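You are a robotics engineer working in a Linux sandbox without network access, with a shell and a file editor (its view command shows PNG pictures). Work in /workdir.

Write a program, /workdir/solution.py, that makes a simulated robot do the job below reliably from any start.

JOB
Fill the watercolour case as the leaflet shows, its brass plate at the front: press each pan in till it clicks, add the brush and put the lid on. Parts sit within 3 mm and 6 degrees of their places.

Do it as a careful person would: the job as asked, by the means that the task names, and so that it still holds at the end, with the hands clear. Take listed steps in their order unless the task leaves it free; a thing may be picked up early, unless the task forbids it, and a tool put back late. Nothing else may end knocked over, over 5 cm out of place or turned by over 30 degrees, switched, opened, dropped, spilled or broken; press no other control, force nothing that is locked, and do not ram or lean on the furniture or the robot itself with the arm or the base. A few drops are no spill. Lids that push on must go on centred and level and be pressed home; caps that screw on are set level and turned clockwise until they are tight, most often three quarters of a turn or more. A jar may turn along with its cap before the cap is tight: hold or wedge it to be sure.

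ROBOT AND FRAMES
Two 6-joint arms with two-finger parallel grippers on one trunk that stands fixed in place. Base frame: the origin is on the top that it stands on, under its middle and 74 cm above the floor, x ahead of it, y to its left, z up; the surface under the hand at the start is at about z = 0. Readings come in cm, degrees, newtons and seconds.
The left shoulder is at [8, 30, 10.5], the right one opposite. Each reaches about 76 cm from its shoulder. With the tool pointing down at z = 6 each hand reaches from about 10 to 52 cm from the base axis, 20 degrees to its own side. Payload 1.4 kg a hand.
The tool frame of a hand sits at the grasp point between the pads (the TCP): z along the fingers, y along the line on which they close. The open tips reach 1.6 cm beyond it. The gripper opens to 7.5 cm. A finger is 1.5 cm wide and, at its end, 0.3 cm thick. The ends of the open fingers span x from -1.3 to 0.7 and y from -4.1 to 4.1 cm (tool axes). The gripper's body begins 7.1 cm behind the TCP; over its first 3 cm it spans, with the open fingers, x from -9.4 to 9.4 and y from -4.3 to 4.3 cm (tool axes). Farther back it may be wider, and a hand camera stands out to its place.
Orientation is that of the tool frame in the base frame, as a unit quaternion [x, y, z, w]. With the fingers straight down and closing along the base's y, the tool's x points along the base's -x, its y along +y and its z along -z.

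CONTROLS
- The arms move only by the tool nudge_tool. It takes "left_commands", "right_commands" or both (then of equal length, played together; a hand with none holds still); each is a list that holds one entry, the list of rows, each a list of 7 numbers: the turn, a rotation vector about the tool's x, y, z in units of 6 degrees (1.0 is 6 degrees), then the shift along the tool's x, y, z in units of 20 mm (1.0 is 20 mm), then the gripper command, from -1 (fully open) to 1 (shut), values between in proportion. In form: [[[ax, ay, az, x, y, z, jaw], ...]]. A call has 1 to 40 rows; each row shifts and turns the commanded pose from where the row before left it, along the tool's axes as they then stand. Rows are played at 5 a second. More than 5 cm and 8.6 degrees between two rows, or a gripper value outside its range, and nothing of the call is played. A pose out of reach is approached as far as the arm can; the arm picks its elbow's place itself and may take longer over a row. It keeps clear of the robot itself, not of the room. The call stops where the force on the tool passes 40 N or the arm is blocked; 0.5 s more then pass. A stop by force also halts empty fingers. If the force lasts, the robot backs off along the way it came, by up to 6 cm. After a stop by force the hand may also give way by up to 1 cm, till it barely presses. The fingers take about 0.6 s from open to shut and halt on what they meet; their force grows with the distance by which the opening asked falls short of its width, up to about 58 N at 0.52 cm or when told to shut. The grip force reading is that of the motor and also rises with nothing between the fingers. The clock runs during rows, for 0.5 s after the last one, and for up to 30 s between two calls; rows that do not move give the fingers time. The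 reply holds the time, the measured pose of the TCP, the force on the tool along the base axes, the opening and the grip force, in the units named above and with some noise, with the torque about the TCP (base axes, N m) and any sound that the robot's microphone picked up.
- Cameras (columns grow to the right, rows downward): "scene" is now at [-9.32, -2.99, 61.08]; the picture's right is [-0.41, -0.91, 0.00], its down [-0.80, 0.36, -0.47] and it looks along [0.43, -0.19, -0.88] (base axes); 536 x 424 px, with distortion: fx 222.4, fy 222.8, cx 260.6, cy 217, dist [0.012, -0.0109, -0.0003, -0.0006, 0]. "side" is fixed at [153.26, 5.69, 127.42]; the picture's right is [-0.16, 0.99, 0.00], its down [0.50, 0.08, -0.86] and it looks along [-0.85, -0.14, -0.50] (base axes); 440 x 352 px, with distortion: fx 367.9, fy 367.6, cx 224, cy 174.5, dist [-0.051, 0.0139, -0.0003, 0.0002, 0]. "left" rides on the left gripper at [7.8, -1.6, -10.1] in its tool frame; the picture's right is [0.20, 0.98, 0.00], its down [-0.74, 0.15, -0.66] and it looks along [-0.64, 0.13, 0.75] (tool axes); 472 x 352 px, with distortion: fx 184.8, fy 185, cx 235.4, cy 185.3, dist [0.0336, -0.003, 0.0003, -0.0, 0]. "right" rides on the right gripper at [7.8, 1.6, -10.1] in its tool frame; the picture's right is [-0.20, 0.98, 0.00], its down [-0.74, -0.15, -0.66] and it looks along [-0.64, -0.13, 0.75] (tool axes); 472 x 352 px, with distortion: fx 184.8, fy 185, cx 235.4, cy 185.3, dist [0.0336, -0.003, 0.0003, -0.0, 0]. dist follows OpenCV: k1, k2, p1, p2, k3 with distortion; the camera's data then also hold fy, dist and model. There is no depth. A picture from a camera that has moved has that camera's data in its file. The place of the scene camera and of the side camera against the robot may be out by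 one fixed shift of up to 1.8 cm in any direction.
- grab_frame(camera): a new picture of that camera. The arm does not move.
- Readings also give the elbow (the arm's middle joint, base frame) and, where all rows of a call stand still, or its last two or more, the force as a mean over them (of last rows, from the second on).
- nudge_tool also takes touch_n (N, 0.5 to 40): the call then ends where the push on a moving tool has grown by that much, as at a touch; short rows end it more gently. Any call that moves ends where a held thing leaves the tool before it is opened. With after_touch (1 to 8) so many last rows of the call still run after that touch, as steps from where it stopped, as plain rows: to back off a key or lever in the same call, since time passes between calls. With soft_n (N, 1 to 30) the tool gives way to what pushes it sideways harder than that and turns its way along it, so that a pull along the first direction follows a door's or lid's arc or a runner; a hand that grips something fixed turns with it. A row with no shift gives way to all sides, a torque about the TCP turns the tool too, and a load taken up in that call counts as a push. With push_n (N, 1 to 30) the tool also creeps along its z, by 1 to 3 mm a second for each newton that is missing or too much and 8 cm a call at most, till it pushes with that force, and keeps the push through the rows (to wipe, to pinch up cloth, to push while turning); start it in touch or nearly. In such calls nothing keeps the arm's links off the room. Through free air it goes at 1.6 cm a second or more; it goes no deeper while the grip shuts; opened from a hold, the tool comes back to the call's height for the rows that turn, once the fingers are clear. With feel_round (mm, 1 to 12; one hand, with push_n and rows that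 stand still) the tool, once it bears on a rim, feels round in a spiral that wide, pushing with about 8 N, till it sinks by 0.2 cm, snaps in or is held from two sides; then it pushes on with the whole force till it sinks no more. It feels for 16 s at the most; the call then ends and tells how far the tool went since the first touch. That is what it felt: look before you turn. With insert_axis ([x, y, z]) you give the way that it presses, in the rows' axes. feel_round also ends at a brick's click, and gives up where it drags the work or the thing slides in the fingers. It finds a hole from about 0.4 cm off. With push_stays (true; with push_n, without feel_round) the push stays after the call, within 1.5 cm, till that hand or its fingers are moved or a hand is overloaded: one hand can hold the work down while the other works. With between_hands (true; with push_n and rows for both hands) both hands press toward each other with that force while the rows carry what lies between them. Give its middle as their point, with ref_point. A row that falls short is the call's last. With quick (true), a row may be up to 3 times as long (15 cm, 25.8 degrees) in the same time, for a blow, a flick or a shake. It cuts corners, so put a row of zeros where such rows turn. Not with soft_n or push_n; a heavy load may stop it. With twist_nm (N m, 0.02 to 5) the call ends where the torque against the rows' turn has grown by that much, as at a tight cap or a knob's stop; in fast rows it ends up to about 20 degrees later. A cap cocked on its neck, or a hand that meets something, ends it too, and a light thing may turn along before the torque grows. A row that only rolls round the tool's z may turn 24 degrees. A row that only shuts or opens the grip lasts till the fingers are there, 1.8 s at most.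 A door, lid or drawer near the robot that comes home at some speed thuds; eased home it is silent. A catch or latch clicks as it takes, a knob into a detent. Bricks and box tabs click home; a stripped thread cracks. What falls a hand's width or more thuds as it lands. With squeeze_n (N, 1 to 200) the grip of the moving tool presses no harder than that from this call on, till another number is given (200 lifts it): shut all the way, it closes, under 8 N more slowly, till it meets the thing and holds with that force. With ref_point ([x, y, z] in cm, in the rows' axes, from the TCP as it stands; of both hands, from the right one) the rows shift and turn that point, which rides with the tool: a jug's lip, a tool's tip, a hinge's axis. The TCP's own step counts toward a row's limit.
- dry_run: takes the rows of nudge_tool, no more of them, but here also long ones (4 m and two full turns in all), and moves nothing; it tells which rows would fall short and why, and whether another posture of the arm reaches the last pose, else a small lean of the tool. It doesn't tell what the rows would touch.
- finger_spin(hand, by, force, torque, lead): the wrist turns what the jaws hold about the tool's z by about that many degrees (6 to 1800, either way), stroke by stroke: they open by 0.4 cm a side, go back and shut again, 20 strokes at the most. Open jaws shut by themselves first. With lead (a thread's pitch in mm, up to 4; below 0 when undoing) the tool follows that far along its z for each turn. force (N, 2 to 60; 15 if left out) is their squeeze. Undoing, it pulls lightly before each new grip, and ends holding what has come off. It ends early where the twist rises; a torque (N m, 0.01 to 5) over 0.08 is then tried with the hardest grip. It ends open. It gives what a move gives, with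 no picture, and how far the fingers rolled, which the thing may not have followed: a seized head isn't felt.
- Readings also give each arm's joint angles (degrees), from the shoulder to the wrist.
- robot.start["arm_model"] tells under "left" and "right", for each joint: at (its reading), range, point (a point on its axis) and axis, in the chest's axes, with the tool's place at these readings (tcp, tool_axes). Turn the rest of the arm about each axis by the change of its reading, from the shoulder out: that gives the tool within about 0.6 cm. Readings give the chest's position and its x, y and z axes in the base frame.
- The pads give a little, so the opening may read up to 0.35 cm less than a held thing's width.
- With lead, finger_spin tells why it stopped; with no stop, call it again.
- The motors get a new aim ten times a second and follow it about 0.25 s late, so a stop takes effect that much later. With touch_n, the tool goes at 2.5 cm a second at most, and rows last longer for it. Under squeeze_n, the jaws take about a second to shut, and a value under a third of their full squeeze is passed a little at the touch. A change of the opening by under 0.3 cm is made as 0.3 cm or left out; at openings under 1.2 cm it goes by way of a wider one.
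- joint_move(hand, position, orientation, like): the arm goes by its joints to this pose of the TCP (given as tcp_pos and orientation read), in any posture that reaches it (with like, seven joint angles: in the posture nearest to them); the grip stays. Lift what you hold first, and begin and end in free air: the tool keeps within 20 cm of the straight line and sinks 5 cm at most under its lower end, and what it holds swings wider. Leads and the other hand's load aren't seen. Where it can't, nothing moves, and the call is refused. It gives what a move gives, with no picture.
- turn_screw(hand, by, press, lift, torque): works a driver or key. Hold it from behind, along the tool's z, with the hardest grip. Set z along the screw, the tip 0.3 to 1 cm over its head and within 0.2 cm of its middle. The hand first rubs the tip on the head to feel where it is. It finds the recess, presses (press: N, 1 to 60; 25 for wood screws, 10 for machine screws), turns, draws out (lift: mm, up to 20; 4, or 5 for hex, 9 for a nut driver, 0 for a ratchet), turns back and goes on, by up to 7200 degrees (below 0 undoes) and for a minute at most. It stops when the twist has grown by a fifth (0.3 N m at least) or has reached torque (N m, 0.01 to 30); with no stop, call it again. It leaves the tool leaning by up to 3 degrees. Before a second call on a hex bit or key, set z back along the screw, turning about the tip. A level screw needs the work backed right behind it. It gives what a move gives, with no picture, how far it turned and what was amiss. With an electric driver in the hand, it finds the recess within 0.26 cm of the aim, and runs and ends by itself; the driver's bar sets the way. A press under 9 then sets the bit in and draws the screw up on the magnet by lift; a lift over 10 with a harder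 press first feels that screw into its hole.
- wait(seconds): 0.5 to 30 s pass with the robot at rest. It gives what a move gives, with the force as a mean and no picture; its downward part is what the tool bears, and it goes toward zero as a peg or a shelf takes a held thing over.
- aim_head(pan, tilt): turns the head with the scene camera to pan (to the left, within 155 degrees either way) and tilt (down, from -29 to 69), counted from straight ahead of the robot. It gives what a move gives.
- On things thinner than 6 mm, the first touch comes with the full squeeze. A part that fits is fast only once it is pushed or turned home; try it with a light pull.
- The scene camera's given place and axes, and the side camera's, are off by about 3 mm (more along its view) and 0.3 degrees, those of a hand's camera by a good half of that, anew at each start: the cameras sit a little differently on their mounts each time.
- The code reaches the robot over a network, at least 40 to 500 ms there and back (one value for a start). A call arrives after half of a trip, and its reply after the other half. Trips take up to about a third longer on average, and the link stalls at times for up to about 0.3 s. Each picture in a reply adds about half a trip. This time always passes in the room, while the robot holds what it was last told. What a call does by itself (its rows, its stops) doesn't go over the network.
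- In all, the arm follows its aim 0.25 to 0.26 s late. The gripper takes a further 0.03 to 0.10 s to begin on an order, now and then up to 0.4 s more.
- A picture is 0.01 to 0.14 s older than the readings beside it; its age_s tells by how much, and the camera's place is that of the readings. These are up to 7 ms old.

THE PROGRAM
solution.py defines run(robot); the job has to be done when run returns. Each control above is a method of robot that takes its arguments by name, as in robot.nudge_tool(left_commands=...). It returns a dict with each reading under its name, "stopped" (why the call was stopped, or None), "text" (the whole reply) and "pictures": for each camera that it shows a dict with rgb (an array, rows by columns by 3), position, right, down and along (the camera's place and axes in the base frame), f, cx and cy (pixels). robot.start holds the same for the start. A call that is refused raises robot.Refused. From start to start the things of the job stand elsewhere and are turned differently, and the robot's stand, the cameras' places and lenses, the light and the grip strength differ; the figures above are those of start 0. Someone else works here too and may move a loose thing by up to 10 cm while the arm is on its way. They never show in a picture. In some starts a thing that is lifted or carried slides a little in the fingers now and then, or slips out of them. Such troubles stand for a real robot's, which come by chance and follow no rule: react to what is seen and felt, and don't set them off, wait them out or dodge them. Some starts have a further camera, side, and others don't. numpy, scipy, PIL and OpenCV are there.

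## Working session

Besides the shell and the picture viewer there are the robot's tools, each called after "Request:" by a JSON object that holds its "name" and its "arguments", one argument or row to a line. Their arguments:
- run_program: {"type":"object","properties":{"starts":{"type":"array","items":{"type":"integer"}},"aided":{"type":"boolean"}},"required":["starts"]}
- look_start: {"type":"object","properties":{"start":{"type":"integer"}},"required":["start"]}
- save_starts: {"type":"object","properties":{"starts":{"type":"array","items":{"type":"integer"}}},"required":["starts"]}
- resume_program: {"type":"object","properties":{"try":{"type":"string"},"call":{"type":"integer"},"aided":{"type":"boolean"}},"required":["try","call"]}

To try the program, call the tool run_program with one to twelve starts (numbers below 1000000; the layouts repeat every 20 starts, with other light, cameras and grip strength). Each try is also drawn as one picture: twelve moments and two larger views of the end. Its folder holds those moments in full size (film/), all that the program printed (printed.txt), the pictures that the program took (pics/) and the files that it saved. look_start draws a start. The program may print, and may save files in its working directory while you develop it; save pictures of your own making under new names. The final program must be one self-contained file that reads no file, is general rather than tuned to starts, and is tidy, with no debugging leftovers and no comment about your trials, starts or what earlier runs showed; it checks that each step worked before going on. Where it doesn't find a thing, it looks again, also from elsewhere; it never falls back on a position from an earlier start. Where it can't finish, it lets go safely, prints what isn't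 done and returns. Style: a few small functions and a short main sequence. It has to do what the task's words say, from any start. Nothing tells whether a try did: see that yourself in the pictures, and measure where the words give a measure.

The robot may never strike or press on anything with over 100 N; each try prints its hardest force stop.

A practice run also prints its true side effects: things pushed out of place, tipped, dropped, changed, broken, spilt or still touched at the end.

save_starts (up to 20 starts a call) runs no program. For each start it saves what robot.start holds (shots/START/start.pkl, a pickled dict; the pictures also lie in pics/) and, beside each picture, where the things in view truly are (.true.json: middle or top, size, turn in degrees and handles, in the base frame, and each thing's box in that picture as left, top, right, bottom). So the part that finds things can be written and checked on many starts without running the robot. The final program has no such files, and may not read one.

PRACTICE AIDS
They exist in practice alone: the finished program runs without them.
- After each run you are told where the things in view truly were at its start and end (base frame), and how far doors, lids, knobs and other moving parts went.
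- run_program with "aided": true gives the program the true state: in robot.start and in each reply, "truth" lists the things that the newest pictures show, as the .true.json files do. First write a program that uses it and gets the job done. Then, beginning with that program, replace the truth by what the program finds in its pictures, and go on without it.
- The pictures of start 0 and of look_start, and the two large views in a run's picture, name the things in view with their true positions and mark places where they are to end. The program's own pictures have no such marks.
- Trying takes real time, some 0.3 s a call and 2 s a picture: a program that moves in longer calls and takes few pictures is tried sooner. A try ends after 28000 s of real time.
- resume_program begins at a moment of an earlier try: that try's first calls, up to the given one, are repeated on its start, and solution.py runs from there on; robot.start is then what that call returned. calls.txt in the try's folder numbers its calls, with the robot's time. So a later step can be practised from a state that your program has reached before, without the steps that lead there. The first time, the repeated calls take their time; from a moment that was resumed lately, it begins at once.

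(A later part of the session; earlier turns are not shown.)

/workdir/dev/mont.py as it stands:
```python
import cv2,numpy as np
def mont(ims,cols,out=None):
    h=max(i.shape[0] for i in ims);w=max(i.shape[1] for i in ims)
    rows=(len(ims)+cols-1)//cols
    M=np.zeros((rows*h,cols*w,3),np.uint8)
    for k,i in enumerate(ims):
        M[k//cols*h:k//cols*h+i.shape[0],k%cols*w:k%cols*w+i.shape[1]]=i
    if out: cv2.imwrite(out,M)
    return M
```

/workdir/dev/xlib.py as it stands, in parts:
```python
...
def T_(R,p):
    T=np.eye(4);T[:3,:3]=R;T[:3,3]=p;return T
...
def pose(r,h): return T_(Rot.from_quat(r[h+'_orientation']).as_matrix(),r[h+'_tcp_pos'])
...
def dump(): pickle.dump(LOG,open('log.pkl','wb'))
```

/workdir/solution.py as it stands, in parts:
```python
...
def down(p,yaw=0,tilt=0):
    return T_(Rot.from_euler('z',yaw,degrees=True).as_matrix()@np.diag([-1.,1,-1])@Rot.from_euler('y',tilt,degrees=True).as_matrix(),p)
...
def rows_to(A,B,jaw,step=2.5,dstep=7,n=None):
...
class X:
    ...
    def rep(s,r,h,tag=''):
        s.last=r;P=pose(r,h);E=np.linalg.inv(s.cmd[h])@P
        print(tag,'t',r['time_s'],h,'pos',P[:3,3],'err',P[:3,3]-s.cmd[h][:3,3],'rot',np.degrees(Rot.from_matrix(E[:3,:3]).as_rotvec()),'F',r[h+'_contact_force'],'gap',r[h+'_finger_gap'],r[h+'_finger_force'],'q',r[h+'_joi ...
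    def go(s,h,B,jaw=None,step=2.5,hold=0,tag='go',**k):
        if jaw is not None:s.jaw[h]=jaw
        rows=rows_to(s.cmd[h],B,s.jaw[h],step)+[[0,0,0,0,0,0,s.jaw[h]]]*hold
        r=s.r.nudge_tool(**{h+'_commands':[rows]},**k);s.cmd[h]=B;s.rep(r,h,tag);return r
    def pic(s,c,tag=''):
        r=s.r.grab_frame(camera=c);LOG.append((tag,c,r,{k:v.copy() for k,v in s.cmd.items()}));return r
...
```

View /workdir/view/a.png

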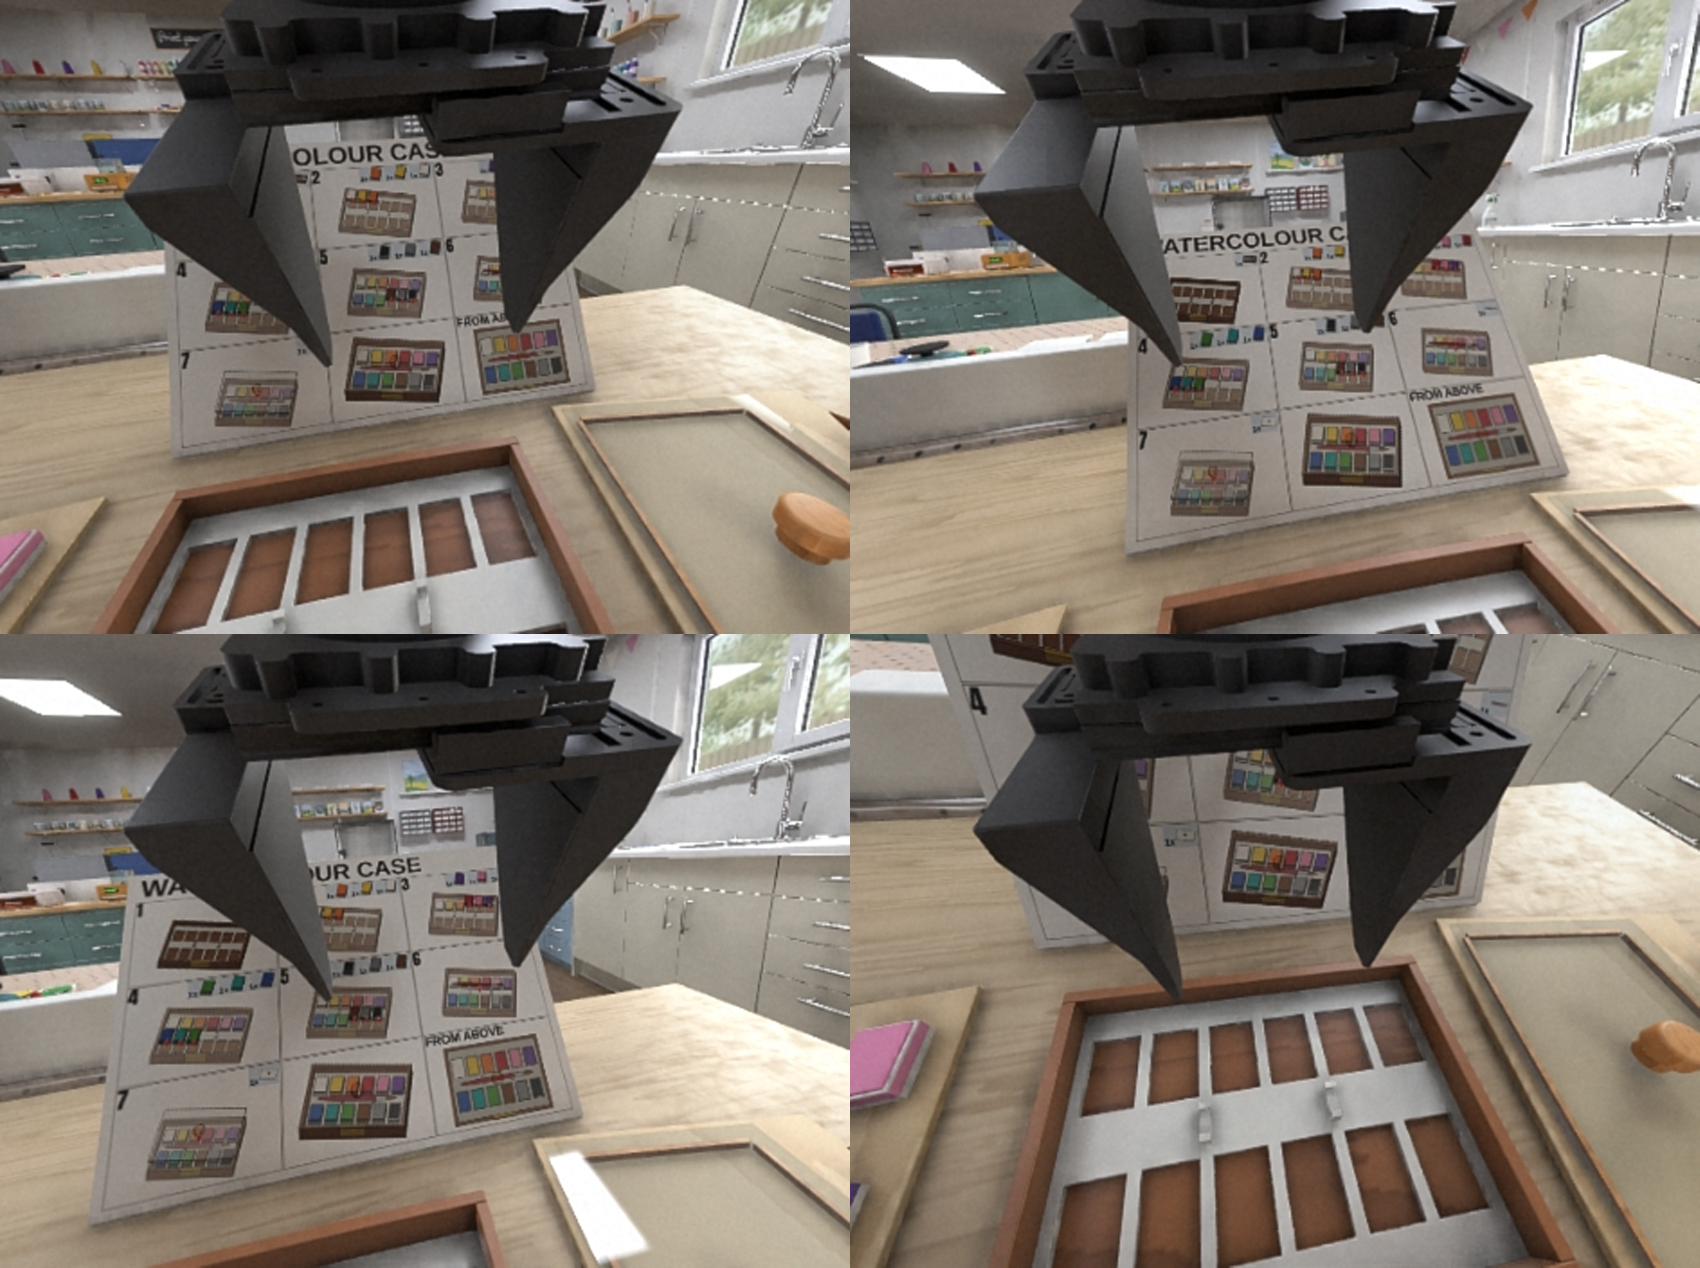

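View /workdir/view/b.png

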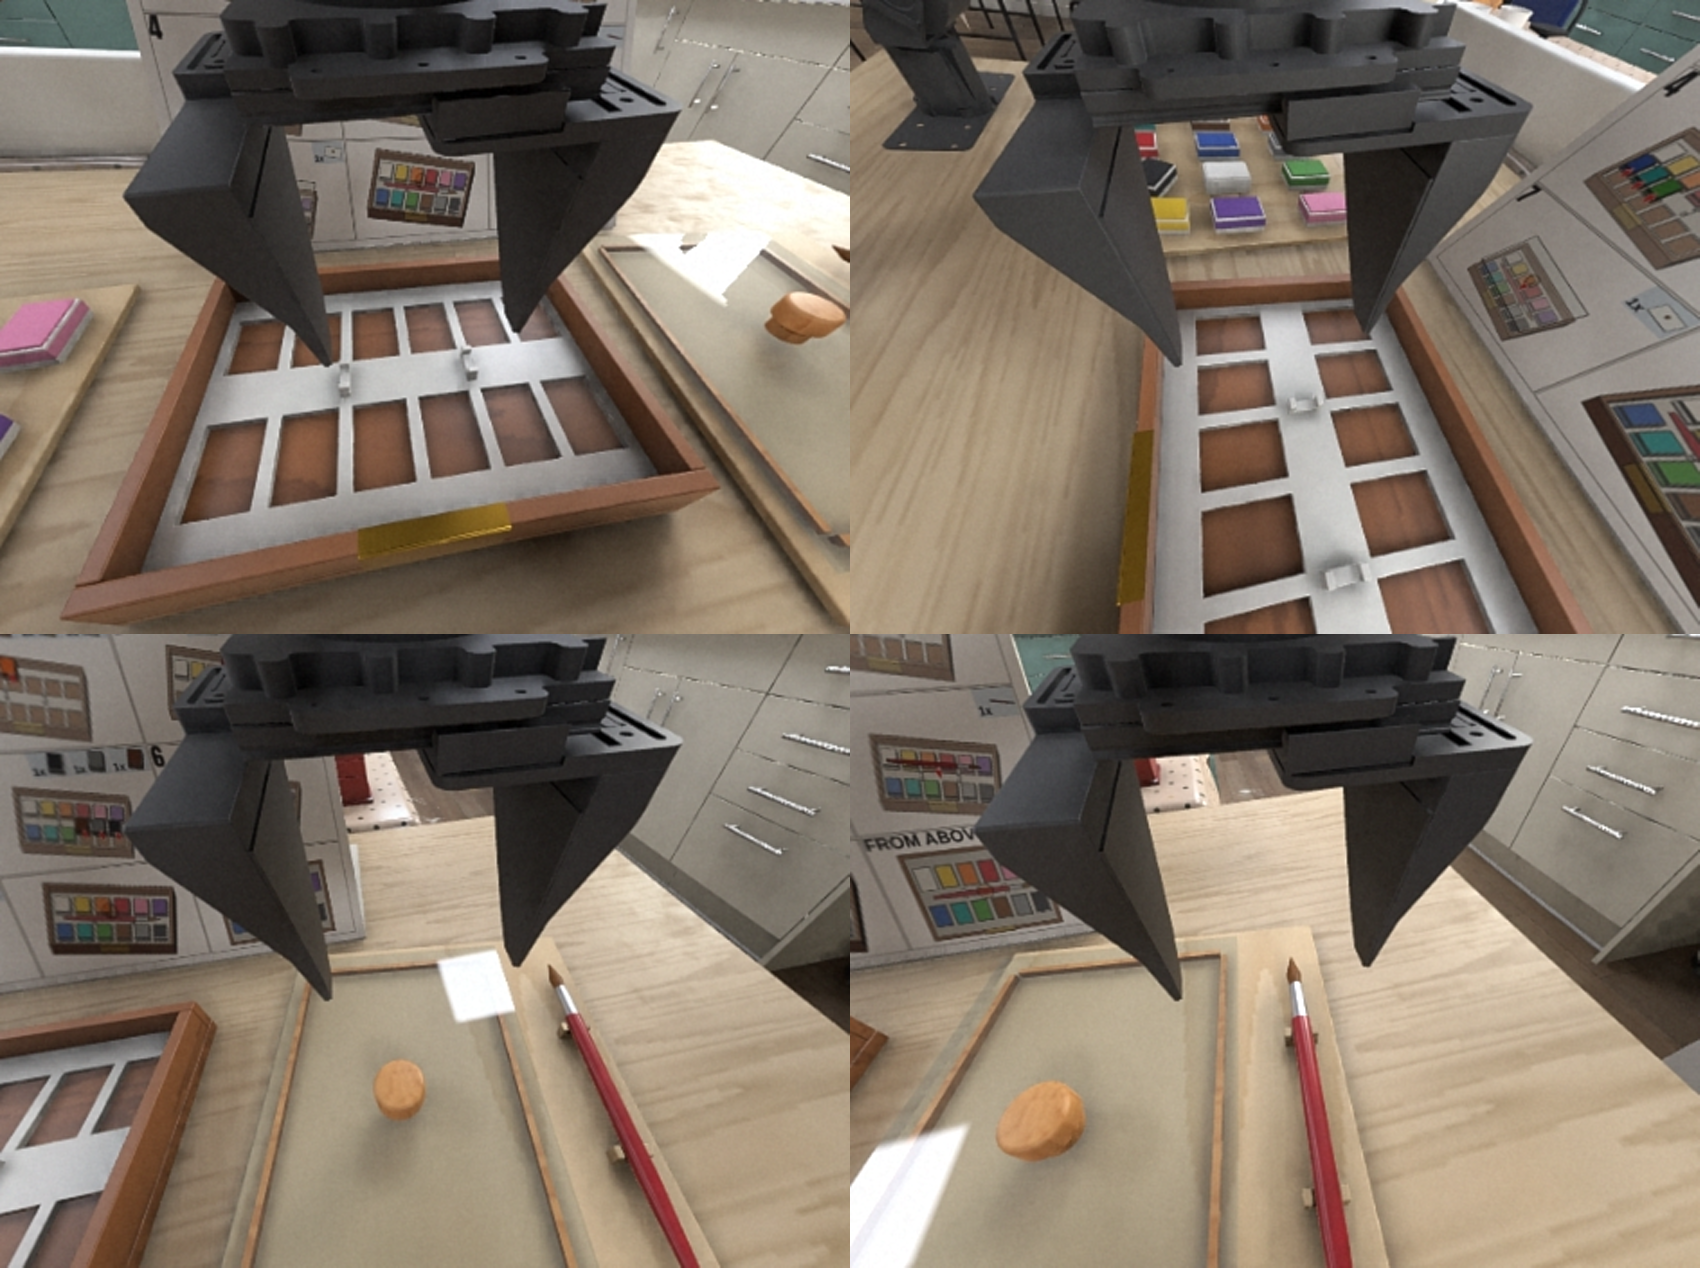

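```bash
cd /workdir; cat > dev/ba0.py <<'E'
import numpy as np,cv2,json,pickle
from scipy.optimize import least_squares
from scipy.spatial.transform import Rotation as Rot
np.set_printoptions(precision=3,suppress=True)
def cam(n):
    return json.load(open(f'runs/003_start2/pics/{n:03d}_right.json'))
def px(u,v,ox,oy): return np.array([471-((u-ox+.5)/1.8-.5),351-((v-oy+.5)/1.8-.5)])
def pk(g,i,j,sx,sy): # col i 0..5,row j -1 front/1 back
    return [(i-2.5)*g[0]+sx*g[1]/2,j*g[3]+sy*g[2]/2,g[4]]
O=lambda sx,sy:(lambda g:[12.5*sx,8.8*sy,3.7])
I=lambda sx,sy:(lambda g:[(12.5-g[5])*sx,(8.8-g[5])*sy,3.7])
P=lambda *a:(lambda g:pk(g,*a))
obs={19:[(O(-1,-1),62,618),(O(1,-1),718,488),(I(1,-1),680,472),(P(0,-1,-1,1),208,425),(P(0,-1,1,1),268,419),(P(0,-1,1,-1),250,511),(P(0,-1,-1,-1),180,524),(P(2,-1,-1,-1),354,492),(P(2,-1,1,-1),416,481),(P(2,-1,1,1),406,399),(P(5,-1,1,1),584,376),(P(5,-1,-1,-1),576,455),(P(0,1,-1,-1),227,375),(P(0,1,-1,1),242,323),(P(4,1,-1,1),453,303)],
22:[(P(2,-1,-1,-1),1198,432),(P(2,-1,-1,1),1278,420),(P(2,-1,1,1),1287,476),(P(2,-1,1,-1),1199,491),(P(3,-1,1,-1),1203,596),(P(3,-1,1,1),1304,572),(P(3,1,1,1),1455,536),(P(3,1,-1,1),1430,470),(P(0,-1,-1,-1),1195,319),(P(0,1,-1,-1),1300,313),(I(-1,-1),1172,281)],
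15:[(O(-1,1),1064,994),(O(1,1),1414,958),(I(-1,1),1080,1004),(P(0,1,-1,1),1096,1043),(P(0,1,-1,-1),1081,1117),(P(5,1,1,1),1403,1004),(P(5,1,1,-1),1424,1060),(P(5,-1,1,1),1450,1114),(P(5,-1,1,-1),1490,1207),(P(0,-1,-1,1),1068,1186),(P(2,-1,1,-1),1285,1248),(P(2,-1,-1,1),1216,1156)]}
off={19:(0,0),22:(850,0),15:(850,634)}
Tc=np.eye(4);Tc[:3,:3]=Rot.from_euler('z',-92,degrees=True).as_matrix();Tc[:3,3]=[35,-15.5,0]
x0=[3.8,3.1,4.5,3.8,1.2,.8];T0={}
for n in obs:
    c=cam(n);T=np.eye(4);T[:3,:3]=np.array([c['right'],c['down'],c['along']]).T;T[:3,3]=c['position']
    M=np.linalg.inv(T)@Tc;T0[n]=M;x0+=list(Rot.from_matrix(M[:3,:3]).as_rotvec())+list(M[:3,3])
K=np.array([[184.8,0,235.4],[0,185,185.3],[0,0,1]]);D=np.array(cam(19)['dist'],float)
def res(x):
    r=[]
    for k,n in enumerate(obs):
        p=x[6+6*k:12+6*k]
        X=np.array([f(x) for f,_,_ in obs[n]],float)
        r.append(cv2.projectPoints(X,p[:3],p[3:],K,D)[0][:,0]-[px(u,v,*off[n]) for _,u,v in obs[n]])
    return np.concatenate(r).ravel()
s=least_squares(res,x0,loss='soft_l1');print(s.x[:6],np.std(s.fun))
out={}
for k,n in enumerate(obs):
    p=s.x[6+6*k:12+6*k];M=np.eye(4);M[:3,:3]=Rot.from_rotvec(p[:3]).as_matrix();M[:3,3]=p[3:]
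    A=Tc@np.linalg.inv(M);B=Tc@np.linalg.inv(T0[n]);print(n,A[:3,3]-B[:3,3],np.degrees(Rot.from_matrix(A[:3,:3]@B[:3,:3].T).as_rotvec()))
    out[n]=M
pickle.dump(out,open('dev/ba0.pkl','wb'))
E
python3 dev/ba0.py; python3 -c "
import pickle
L=pickle.load(open('runs/003_start2/log.pkl','rb'));r=L[4][2];print(r['truth'][:3] if isinstance(r['truth'],list) else r['truth']); print(r['taken'])"
```

```text
[3.805 2.938 4.408 3.812 1.613 0.999] 1.2485465771972657
19 [ 0.387 -0.175  0.129] [-3.219  2.785 -0.071]
22 [ 0.413 -1.069  0.008] [-1.895  1.002 -0.09 ]
15 [0.875 0.318 0.352] [-3.403  3.565 -0.044]
[{'name': 'watercolour case', 'centre': [35.0, -15.5, 1.9], 'size': [25.0, 17.8, 3.8], 'yaw': -92.0, 'tilt': 0, 'foot_top_z': [0.0, 3.8]}, {'name': 'round watercolour brush', 'centre': [32.1, -54.5, 2.2], 'size': [1.1, 1.1, 19.0], 'yaw': -97.0, 'tilt': 90, 'foot_top_z': [1.6, 2.9]}, {'name': 'clear case lid', 'centre': [33.8, -41.9, 2.7], 'size': [25.0, 17.6, 3.6], 'yaw': -7.0, 'tilt': 0, 'foot_top_z': [0.9, 4.5]}]
```

```bash
cd /workdir; python3 -c "
import sys;sys.path.insert(0,'dev')
from mont import *
def f(p,x,y,w,h,z): return cv2.resize(cv2.imread(p)[::-1,::-1][y:y+h,x:x+w],None,fx=z,fy=z,interpolation=cv2.INTER_CUBIC)
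mont([f('runs/003_start2/pics/022_right.png',150,200,200,150,4),f('runs/003_start2/pics/019_right.png',90,170,200,150,4),f('shots/2/pics/000_left.png',270,190,200,150,4),f('shots/12/pics/000_left.png',270,190,200,150,4)],2,'view/a.png')
"
```

```text
(no output)
```

View /workdir/view/a.png

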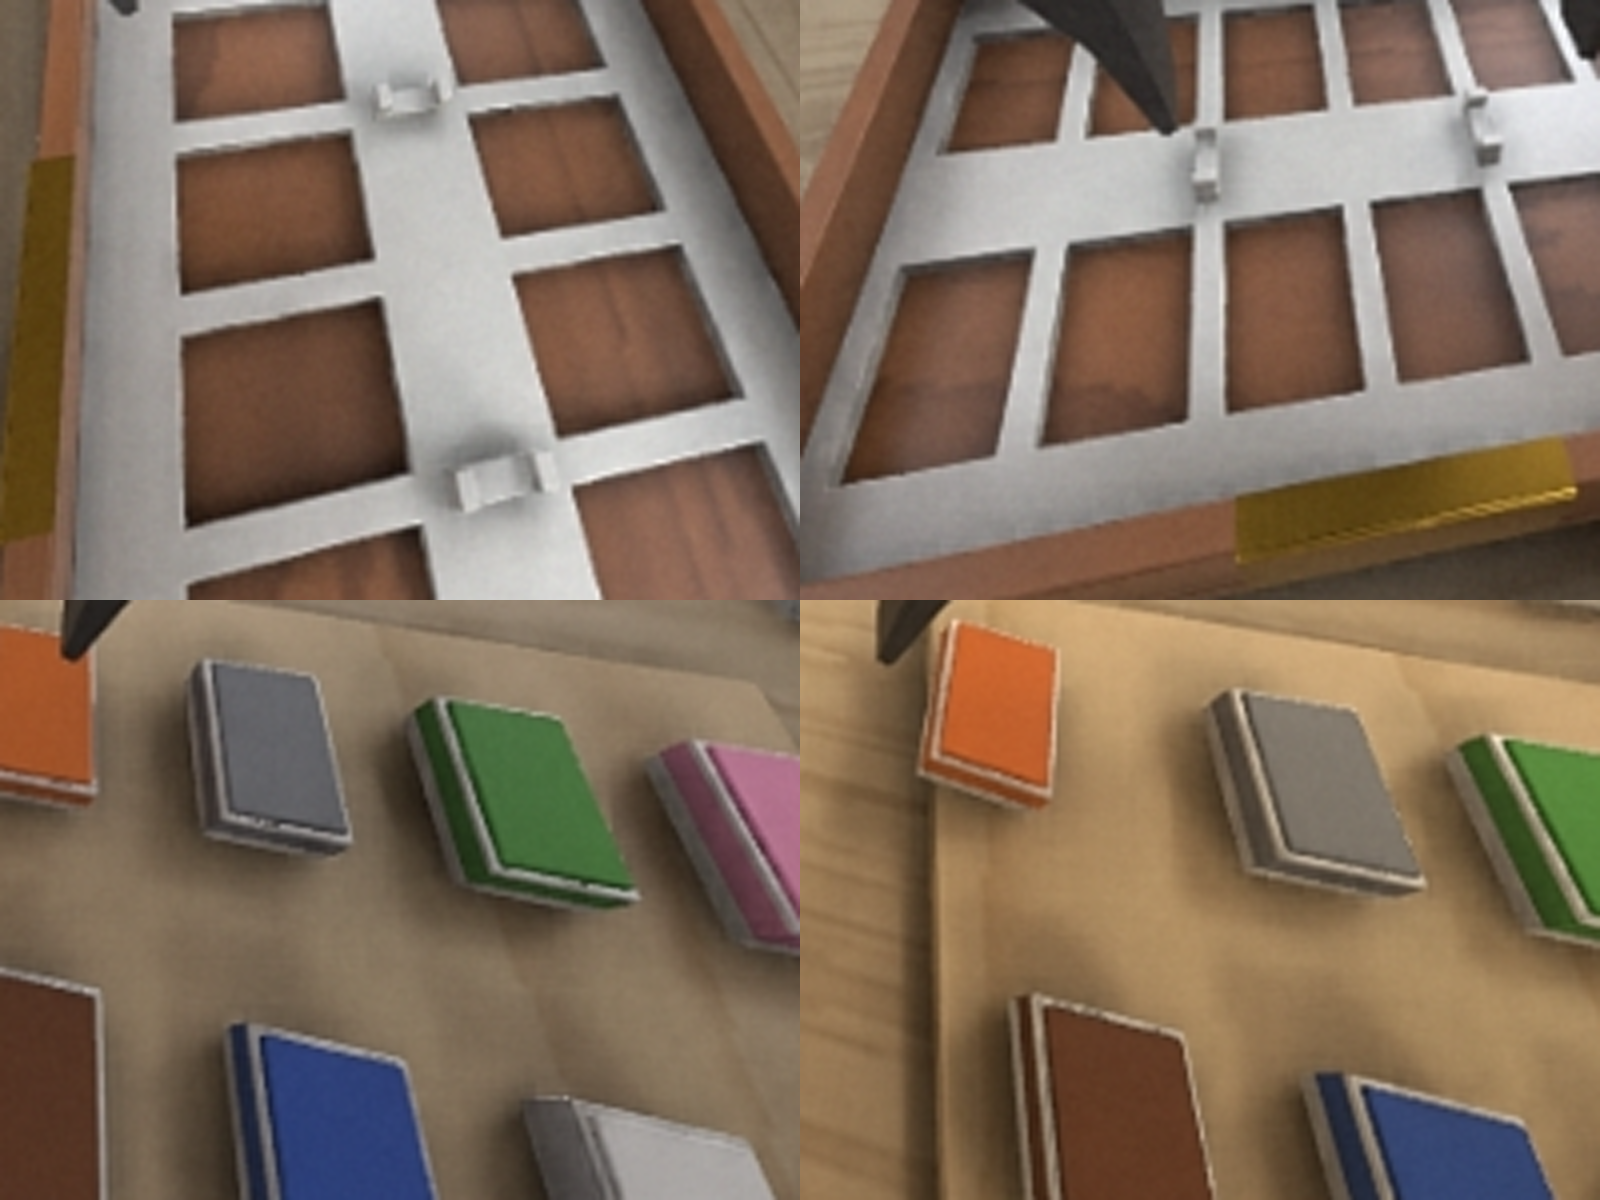

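```bash
cd /workdir; cat > dev/kin.py <<'E'
def rot(axis,deg):
    return Rot.from_rotvec(np.asarray(axis,float)*np.radians(deg)).as_matrix()
EX,EY,EZ=np.eye(3)
def fk(h,q):
    """q: yaw (ccw), shoulder, elbow, pitch, wyaw, roll (my signs)"""
    s=1 if h=='left' else -1
    R=rot(EZ,q[0]);p=np.array([6,30*s,10.5])+R@[2,0,0]
    R=R@rot(EY,q[1]);p=p+R@[0,0,26.4]
    R=R@rot(EY,q[2]);p=p+R@[-6,0,24.5]
    R=R@rot(EY,q[3]);p=p+R@[0,0,7.4]
    R=R@rot(EX,q[4])@rot(EZ,q[5]);p=p+R@[4.4,0,16.63]
    return T_(R,p)
def myq(h,a):
    s=1 if h=='left' else -1
    return np.array([-s*a[0],a[1],a[3],a[4],-s*(a[5]-90),-s*a[6]])
def ik(h,T):
    s=1 if h=='left' else -1
    w=T[:3,3]-T[:3,:3]@[4.4,0,16.63]-[6,30*s,10.5]
    q0=np.degrees(np.arctan2(w[1],w[0]))
    a,b,c=Rot.from_matrix(rot(EZ,-q0)@T[:3,:3]).as_euler('YXZ',degrees=True);a%=360
    r=np.hypot(w[0],w[1])-2-7.4*np.sin(np.radians(a));z=w[2]-7.4*np.cos(np.radians(a))
    L1,L2=26.4,np.hypot(6,24.5)
    cs=(r*r+z*z-L1*L1-L2*L2)/(2*L1*L2)
    if abs(cs)>1:return np.full(6,np.nan)
    e=np.arccos(cs);q1=np.degrees(np.arctan2(r,z)-np.arctan2(L2*np.sin(e),L1+L2*np.cos(e)));q2=np.degrees(e+np.arctan2(6,24.5))
    return np.array([q0,q1,q2,a-q1-q2,b,c])
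E
cat dev/xlib.py dev/kin.py > dev/xl.py; python3 - <<'E'
import sys;sys.path.insert(0,'dev')
from xl import *
for s in (0,1,8):
  r=pickle.load(open(f'shots/{s}/start.pkl','rb'))
  for h in('left','right'):
    print(h,r[h+'_joint angles'],ik(h,pose(r,h)),fk(h,myq(h,r[h+'_joint angles']))[:3,3]-pose(r,h)[:3,3])
print(fk('right',myq('right',[45.7, 13.1, 0.0, 94.3, 66.3, 95.5, -44.0])),[32.11,-9.92,10.76])
print(fk('right',myq('right',[39.0, 3.9, 0.0, 79.6, 63.2, 113.5, 31.7])),[ 37.82,-10.06,23.79])
E
```

```text
left [0.5, 25.2, 0.0, 76.9, 79.0, 89.5, 0.6] [-0.52 25.15 76.91 78.97  0.47 -0.63] [-0.01  0.01 -0.02]
right [0.4, 26.4, 0.0, 73.7, 81.8, 89.6, 0.4] [ 0.44 26.38 73.73 81.83 -0.47  0.43] [ 0.02 -0.05 -0.  ]
left [11.8, 25.2, 0.0, 73.9, 81.8, 89.6, 11.7] [-11.81  25.25  73.85  81.86   0.43 -11.69] [0.01 0.01 0.  ]
right [0.5, 25.1, 0.0, 73.5, 81.5, 89.4, 0.6] [ 0.49 25.14 73.48 81.61 -0.58  0.6 ] [0.04 0.02 0.01]
left [11.9, 25.3, 0.0, 73.2, 82.5, 89.6, 11.8] [-11.86  25.21  73.24  82.39   0.41 -11.74] [-0.03 -0.02 -0.02]
right [0.5, 26.3, 0.0, 73.7, 81.6, 89.7, 0.7] [ 0.42 26.26 73.74 81.59 -0.36  0.76] [ 0.02  0.03 -0.01]
[[-0.01 -0.99  0.14 32.09]
 [-1.    0.01  0.01 -9.9 ]
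 [-0.01 -0.14 -0.99 10.75]
 [ 0.    0.    0.    1.  ]] [32.11, -9.92, 10.76]
[[ -0.77  -0.     0.64  37.8 ]
 [ -0.     1.     0.01 -10.05]
 [ -0.64   0.    -0.77  23.82]
 [  0.     0.     0.     1.  ]] [37.82, -10.06, 23.79]
```

```bash
cd /workdir; cat > dev/e2.py <<'E'
def okq(q): return np.isfinite(q).all() and q[3]<83 and abs(q[5])<114 and q[2]>18
def run(robot):
    import sys
    sys.stdout=open('out.txt','w')
    x=X(robot);tr={t['name']:t for t in robot.start['truth']}
    c=tr['watercolour case'];Tc=T_(rot(EZ,c['yaw']),[*c['centre'][:2],0])
    rng=np.random.default_rng(1)
    def jgo(h,B,**k):
        qa,qb=ik(h,x.cmd[h]),ik(h,B);n=int(max(1,np.ceil(np.abs(qb-qa).max()/6)));rows=[];A=x.cmd[h]
        for i in range(1,n+1):
            C=fk(h,qa+(qb-qa)*i/n);rows+=rows_to(A,C,x.jaw[h],4,8);A=C
        for i in range(0,len(rows),40): r=robot.nudge_tool(**{h+'_commands':[rows[i:i+40]]})
        x.cmd[h]=B;x.rep(r,h);x.q=r;return r
    n=0
    while n<30:
        p=Tc@[rng.uniform(-10,10),rng.uniform(-5,5),rng.uniform(7,10),1]
        yaw=rng.choice([-90,0,90,c['yaw'],c['yaw']+180])+rng.uniform(-10,10)
        B=down(p[:3],yaw,rng.uniform(-10,10));
        cam=B@[7.8,1.6,-10,1]
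        if not okq(ik('right',B)) or np.hypot(cam[0]-6,cam[1]+30)<14: continue
        if (np.linalg.inv(Tc)@B@[-3,0,0,1])[0]**2>120: continue
        r=jgo('right',B);x.pic('right',r);n+=1
        if n%3==0:
            for d in ([.2,0,0],[0,.2,0],[-.4,-.4,0],[0,0,-1]):
                B=B.copy();B[:3,3]+=d;r=x.go('right',B);x.pic('right',r)
    dump()
E
cat dev/xl.py dev/e2.py > solution.py
```

```text
(no output)
```

Request:
{"name": "run_program", "arguments": {
  "starts": [4,0],
  "aided": true
}}

```text
start 4: the program ran to its end; ended at 142 s after 140 calls; force stops 0; side effects: none; picture: runs/004_start4/film.png
truly, at the start (base frame, cm): watercolour case middle [28.8, -16.5, 1.9], turned -87.0 degrees; round watercolour brush middle [32.8, -57.2, 2.2], turned -87.0 degrees; clear case lid middle [32.1, -44.6, 2.7], turned 3.0 degrees; teal watercolour pan middle [26.0, 22.1, 1.9], turned -51.0 degrees; red watercolour pan middle [25.5, 15.6, 1.9], turned 105.0 degrees; black watercolour pan middle [25.4, 8.4, 1.9], turned -85.0 degrees; yellow watercolour pan middle [25.9, 2.4, 1.9], turned -85.0 degrees; brown watercolour pan middle [32.9, 21.0, 1.9], turned -85.0 degrees; blue watercolour pan middle [33.4, 15.0, 1.9], turned -85.0 degrees; white watercolour pan middle [33.9, 9.0, 1.9], turned -85.0 degrees; purple watercolour pan middle [35.7, 2.9, 1.9], turned 13.0 degrees; orange watercolour pan middle [41.4, 21.7, 1.9], turned -85.0 degrees; grey watercolour pan middle [41.9, 15.7, 1.9], turned -85.0 degrees; green watercolour pan middle [42.3, 9.7, 1.9], turned -85.0 degrees; pink watercolour pan middle [42.8, 3.7, 1.9], turned -85.0 degrees; paint pan board middle [33.6, 12.0, 0.5], turned -85.0 degrees
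truly, at the end (base frame, cm): watercolour case middle [28.8, -16.5, 1.9], turned -87.0 degrees; round watercolour brush middle [32.8, -57.2, 2.2], turned -87.0 degrees; clear case lid middle [32.1, -44.6, 2.7], turned 3.0 degrees; teal watercolour pan middle [26.0, 22.1, 1.9], turned -51.0 degrees; red watercolour pan middle [25.5, 15.6, 1.9], turned 105.0 degrees; black watercolour pan middle [25.4, 8.4, 1.9], turned -85.0 degrees; yellow watercolour pan middle [25.9, 2.4, 1.9], turned -85.0 degrees; brown watercolour pan middle [32.9, 21.0, 1.9], turned -85.0 degrees; blue watercolour pan middle [33.4, 15.0, 1.9], turned -85.0 degrees; white watercolour pan middle [33.9, 9.0, 1.9], turned -85.0 degrees; purple watercolour pan middle [35.7, 2.9, 1.9], turned 13.0 degrees; orange watercolour pan middle [41.4, 21.7, 1.9], turned -85.0 degrees; grey watercolour pan middle [41.9, 15.7, 1.9], turned -85.0 degrees; green watercolour pan middle [42.3, 9.7, 1.9], turned -85.0 degrees; pink watercolour pan middle [42.8, 3.7, 1.9], turned -85.0 degrees; paint pan board middle [33.6, 12.0, 0.5], turned -85.0 degrees

start 0: the program ran to its end; ended at 169 s after 140 calls; force stops 0; side effects: none; picture: runs/004_start0/film.png
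truly, at the start (base frame, cm): watercolour case middle [27.8, -17.2, 1.9], turned -4.0 degrees; round watercolour brush middle [34.2, -57.7, 2.2], turned -75.0 degrees; clear case lid middle [30.9, -45.4, 2.7], turned 15.0 degrees; teal watercolour pan middle [25.8, 21.2, 1.9], turned -89.0 degrees; red watercolour pan middle [25.8, 15.2, 1.9], turned -89.0 degrees; black watercolour pan middle [25.9, 9.2, 1.9], turned -89.0 degrees; yellow watercolour pan middle [26.0, 3.2, 1.9], turned -89.0 degrees; brown watercolour pan middle [34.3, 21.3, 1.9], turned -89.0 degrees; blue watercolour pan middle [35.8, 15.6, 1.9], turned -112.0 degrees; white watercolour pan middle [34.4, 9.3, 1.9], turned -89.0 degrees; purple watercolour pan middle [34.5, 3.3, 1.9], turned -89.0 degrees; orange watercolour pan middle [42.8, 21.4, 1.9], turned -89.0 degrees; grey watercolour pan middle [42.8, 15.4, 1.9], turned -89.0 degrees; green watercolour pan middle [42.9, 9.4, 1.9], turned -89.0 degrees; pink watercolour pan middle [43.0, 3.4, 1.9], turned -89.0 degrees; paint pan board middle [34.4, 12.3, 0.5], turned -89.0 degrees
truly, at the end (base frame, cm): watercolour case middle [27.8, -17.2, 1.9], turned -4.0 degrees; round watercolour brush middle [34.2, -57.7, 2.2], turned -75.0 degrees; clear case lid middle [30.9, -45.4, 2.7], turned 15.0 degrees; teal watercolour pan middle [25.8, 21.2, 1.9], turned -89.0 degrees; red watercolour pan middle [25.8, 15.2, 1.9], turned -89.0 degrees; black watercolour pan middle [25.9, 9.2, 1.9], turned -89.0 degrees; yellow watercolour pan middle [26.0, 3.2, 1.9], turned -89.0 degrees; brown watercolour pan middle [34.3, 21.3, 1.9], turned -89.0 degrees; blue watercolour pan middle [35.8, 15.6, 1.9], turned -112.0 degrees; white watercolour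 pan middle [34.4, 9.3, 1.9], turned -89.0 degrees; purple watercolour pan middle [34.5, 3.3, 1.9], turned -89.0 degrees; orange watercolour pan middle [42.8, 21.4, 1.9], turned -89.0 degrees; grey watercolour pan middle [42.8, 15.4, 1.9], turned -89.0 degrees; green watercolour pan middle [42.9, 9.4, 1.9], turned -89.0 degrees; pink watercolour pan middle [43.0, 3.4, 1.9], turned -89.0 degrees; paint pan board middle [34.4, 12.3, 0.5], turned -89.0 degrees
```

```bash
cd /workdir; cat > dev/vis0.py <<'E'
from xl import *
from scipy import ndimage as ndi
inv=np.linalg.inv
def apply(T,p): return np.asarray(p,float)@T[:3,:3].T+T[:3,3]
def twist(x): return T_(Rot.from_rotvec(x[:3]).as_matrix(),x[3:6])
def feat(rgb):
    l=np.log(np.asarray(rgb,np.float32)+20)
    return np.stack([2*(l[...,0]-l[...,1]),1.5*(l[...,2]-l[...,1]),l.mean(-1)],-1)
class Pic:
    def __init__(s,p):
        s.K=np.array([[p['f'],0,p['cx']],[0,p.get('fy',p['f']),p['cy']],[0,0,1.]])
        s.rgb=cv2.undistort(np.ascontiguousarray(p['rgb']),s.K,np.array(p.get('dist',np.zeros(5)),float))
        R=Rot.from_matrix(np.array([p['right'],p['down'],p['along']]).T).as_matrix()
        s.T=T_(R,p['position']);s.F=feat(s.rgb)
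        s.ok=np.zeros(s.rgb.shape[:2],np.uint8);s.ok[5:-5,7:-7]=1
    def px(s,P):
        q=P@s.K.T;return q[...,:2]/np.maximum(q[...,2:],.1)
    def ray(s,u): return np.concatenate([u,np.ones_like(u[...,:1])],-1)@inv(s.K).T
def sample(img,u):
    u=u.astype(np.float32);return cv2.remap(img,u[...,0],u[...,1],cv2.INTER_LINEAR,borderMode=cv2.BORDER_REPLICATE)
def box(x0,x1,y0,y1,z0,z1,c): return np.array([min(x0,x1),min(y0,y1),z0,max(x0,x1),max(y0,y1),z1,*c],float)
def cast(scene,rays):
    """scene: list of (T cam<-obj, boxes). returns depth, colour"""
    sh=rays.shape[:-1];rays=rays.reshape(-1,3)
    depth=np.full(len(rays),1e3,np.float32);col=np.full((len(rays),3),128.,np.float32)
    for T,boxes in scene:
        o=inv(T)[:3,3];d=(1/(rays@T[:3,:3]+1e-9)).T.astype(np.float32)
        for b in boxes:
            t0=(b[:3]-o).astype(np.float32)[:,None]*d;t1=(b[3:6]-o).astype(np.float32)[:,None]*d
            lo=np.minimum(t0,t1);near=lo.max(0)
            hit=np.flatnonzero((near<np.maximum(t0,t1).min(0))&(near>0)&(near<depth))
            depth[hit]=near[hit];col[hit]=b[6:]*np.where(lo[2,hit]==near[hit],1,.7)[:,None]
    return depth.reshape(sh),col.reshape(*sh,3)
def edge_points(boxes,step):
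    P=[];D=[];I=[]
    for n,b in enumerate(boxes):
        for a in range(3):
            k=int((b[3+a]-b[a])/step)
            if k<2: continue
            t=b[a]+(np.arange(k)+.5)/k*(b[3+a]-b[a]);i,j=(a+1)%3,(a+2)%3
            for u in (0,3):
                for v in (0,3):
                    p=np.zeros((k,3));p[:,a]=t;p[:,i]=b[i+u];p[:,j]=b[j+v];P.append(p);D.append(np.tile(np.eye(3)[a],(k,1)));I+=[(n,a,u,v)]*k
    return np.concatenate(P),np.concatenate(D),np.array(I)
def measure(pic,T,boxes,others,reach,step=.5,blur=1.0):
    P,D,I=edge_points(boxes,step);Pc=apply(T,P);u=pic.px(Pc)
    k=(Pc[:,2]>2)&(cv2.remap(pic.ok,*u.astype(np.float32).T[:,None].copy(),cv2.INTER_NEAREST)[0]>0) if len(P)<32000 else None
    P,D,I,Pc,u=P[k],D[k],I[k],Pc[k],u[k]
    t=pic.px(Pc+.05*D@T[:3,:3].T)-u;t/=np.linalg.norm(t,axis=1,keepdims=True);n=t[:,::-1]*[1,-1]
    scene=[(T,boxes)]+others
    dep,col=cast(scene,pic.ray(u[:,None]+np.array([-.1,.1])[:,None]*n[:,None]))
    f=feat(col)
    k=(dep.min(1)>Pc[:,2]-.1)&(np.linalg.norm(f[:,0]-f[:,1],axis=1)>.4)
    P,I,u,n,t=P[k],I[k],u[k],n[k],t[k]
    s=np.arange(-4.75,5,.5)
    tem=feat(ndi.gaussian_filter1d(cast(scene,pic.ray(u[:,None]+s[:,None]*n[:,None]))[1],2*blur,axis=1,mode='nearest'))
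    tem=np.diff(tem,axis=1)*np.hanning(21)[1:-1,None]
    s=np.arange(-4.75-reach,5+reach,.5)
    obs=np.diff(sum(sample(pic.F,u[:,None]+s[:,None]*n[:,None]+k*t[:,None]) for k in(-1,0,1))/3,axis=1)
    W=np.lib.stride_tricks.sliding_window_view(obs,19,axis=1)
    dot=np.einsum('nsck,nkc->ns',W,tem)
    tn=np.sqrt((tem**2).sum((1,2)))[:,None];on=np.sqrt(np.einsum('nsck,k->ns',W**2,np.hanning(21)[1:-1]))
    return P,I,u,n,dot/tn,dot/tn/(on+.25*tn)
def peaks(score,q,expect,win):
    m=score.shape[1];s=(np.arange(m)-(m-1)/2)/2
    loc=np.zeros_like(score,bool);loc[:,1:-1]=(score[:,1:-1]>=score[:,2:])&(score[:,1:-1]>score[:,:-2])
    v=np.where(loc,q*np.exp(-.5*((s-expect[:,None])/win)**2),-1);i=np.clip(v.argmax(1),1,m-2);r=np.arange(len(i))
    a,b,c=score[r,i-1],score[r,i],score[r,i+1]
    return s[i]+.25*np.clip((a-c)/np.minimum(a-2*b+c,-1e-9),-1,1),np.where(v[r,i]>0,q[r,i],0)
def fit(pic,T,boxes,others,reach=(12,4),prior=(.1,.1,.1,2,2,2),step=.5):
    T0=T;x=np.zeros(6);sg=np.array(prior,float)
    for R in reach:
        T=T0@twist(x)
        P,I,u,n,score,q=measure(pic,T,boxes,others(T),R,step)
        if len(P)<10: return T,0,None
        pred=lambda x:((pic.px(apply(T0@twist(x),P))-u)*n).sum(1)
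        J=np.stack([(pred(x+e)-pred(x))*1e4 for e in np.eye(6)*1e-4],1)
        exp=np.zeros(len(P))
        if R>5:
            g=np.mgrid[-R:R+1,-R:R+1].reshape(2,-1).T
            idx=np.clip(np.rint(2*(g@n.T+R)).astype(int),0,4*R)
            exp=n@g[np.maximum(q,0)[np.arange(len(P)),idx].sum(1).argmax()]
        for win in ((4,3,2,1.5,1,1) if R>5 else (1.5,1,.7,.7)):
            d,w=peaks(score,q,exp,win*1.5);w=np.clip(w-.2,0,1)/(1+((d-exp)/win)**2)**2
            x=x+np.linalg.solve(J.T@(J*w[:,None])+np.diag(1/sg**2),J.T@(w*(d-pred(x)))-x/sg**2)
            exp=pred(x)
    good=(w>.15)
    return T0@twist(x),good.mean(),(P,I,u,n,d,exp,w)
def draw(pic,info,z=3):
    im=cv2.resize(pic.rgb[...,::-1],None,fx=z,fy=z,interpolation=cv2.INTER_CUBIC)
    if info:
        P,I,u,n,d,exp,w=info
        for p,ww in zip(u+exp[:,None]*n,w): cv2.circle(im,tuple(np.rint((p+.5)*z-.5).astype(int)),1,(0,255,0) if ww>.15 else (0,0,255),-1)
    return im[::-1,::-1].copy()
WOOD=(135,85,55);STEEL=(185,185,183);TABLE=(185,160,125);BRASS=(150,115,20)
G=dict(H=3.7,t=1.0,zp=1.6,zf=1.2,pitch=3.8,a=2.94,b=4.4,r=3.8,W=12.5,D=8.8)
def case_boxes(g=G):
    W,D,H,t,zp,zf=[g[k] for k in('W','D','H','t','zp','zf')];p,a,b,r=g['pitch'],g['a']/2,g['b']/2,g['r']
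    B=[box(-W,W,-D,D,0,zf,WOOD)]
    for s in(-1,1):
        B+=[box(-W,W,s*D,s*(D-t),0,H,WOOD),box(s*W,s*(W-t),-D,D,0,H,WOOD),box(-W+t,W-t,s*(r+b),s*(D-t),zf,zp,STEEL),box(s*(2.5*p+a),s*(W-t),-D+t,D-t,zf,zp,STEEL)]
    B+=[box(-W+t,W-t,b-r,r-b,zf,zp,STEEL)]
    B+=[box((i-.5)*p+a,(i+.5)*p-a,-D+t,D-t,zf,zp,STEEL) for i in range(-2,3)]
    return np.array(B)
TB=np.array([box(-200,200,-200,200,-1,0,TABLE)])
def darkmask(pic):
    m=(pic.rgb.max(2)<95)&(np.ptp(pic.rgb,axis=2)<16);m[:120]=0
    m=cv2.morphologyEx(m.astype(np.uint8),cv2.MORPH_OPEN,np.ones((3,3)));m[285:]=1
    l,_=ndi.label(m);m=l==l[-1,0]
    pic.ok[cv2.dilate(m.astype(np.uint8),np.ones((9,9)))>0]=0
E
cat > dev/t1.py <<'E'
from vis0 import *
from mont import mont
import sys
out={};ims=[]
for run in ('004_start4','004_start0'):
    L=pickle.load(open(f'runs/{run}/log.pkl','rb'));res=[]
    for k,(r,c,g,cmd) in enumerate(L):
        pic=Pic(g['pictures'][c]);darkmask(pic)
        t=[t for t in r['truth'] if t['name']=='watercolour case'][0];Tc=T_(rot(EZ,t['yaw']),[*t['centre'][:2],0])
        t0=time.time()
        T,q,info=fit(pic,inv(pic.T)@Tc,case_boxes(),lambda T:[(T,TB)],reach=(20,8,3))
        true=Tc@inv(T)@inv(pic.T)@pose(r,'right');rd=pose(r,'right')
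        if k<12: print(k,round(q,2),true[:3,3]-rd[:3,3],np.degrees(Rot.from_matrix(true[:3,:3]@rd[:3,:3].T).as_rotvec()),round(time.time()-t0,2))
        res.append((q,T,true,rd,cmd['right'],Tc,info))
        if k in(0,1): ims.append(draw(pic,info,2))
    out[run]=res;print(np.array([r[0] for r in res]))
pickle.dump(out,open('dev/t1.pkl','wb'));mont(ims,2,'view/a.png')
E
PYTHONPATH=dev python3 dev/t1.py
```

```text
Traceback (most recent call last):
  File "/workdir/dev/t1.py", line 1, in <module>
    from vis0 import *
  File "/workdir/dev/vis0.py", line 1, in <module>
    from xl import *
  File "/workdir/dev/xl.py", line 1, in <module>
    import numpy as np, cv2, pickle, time, os
ModuleNotFoundError: No module named 'cv2'
```

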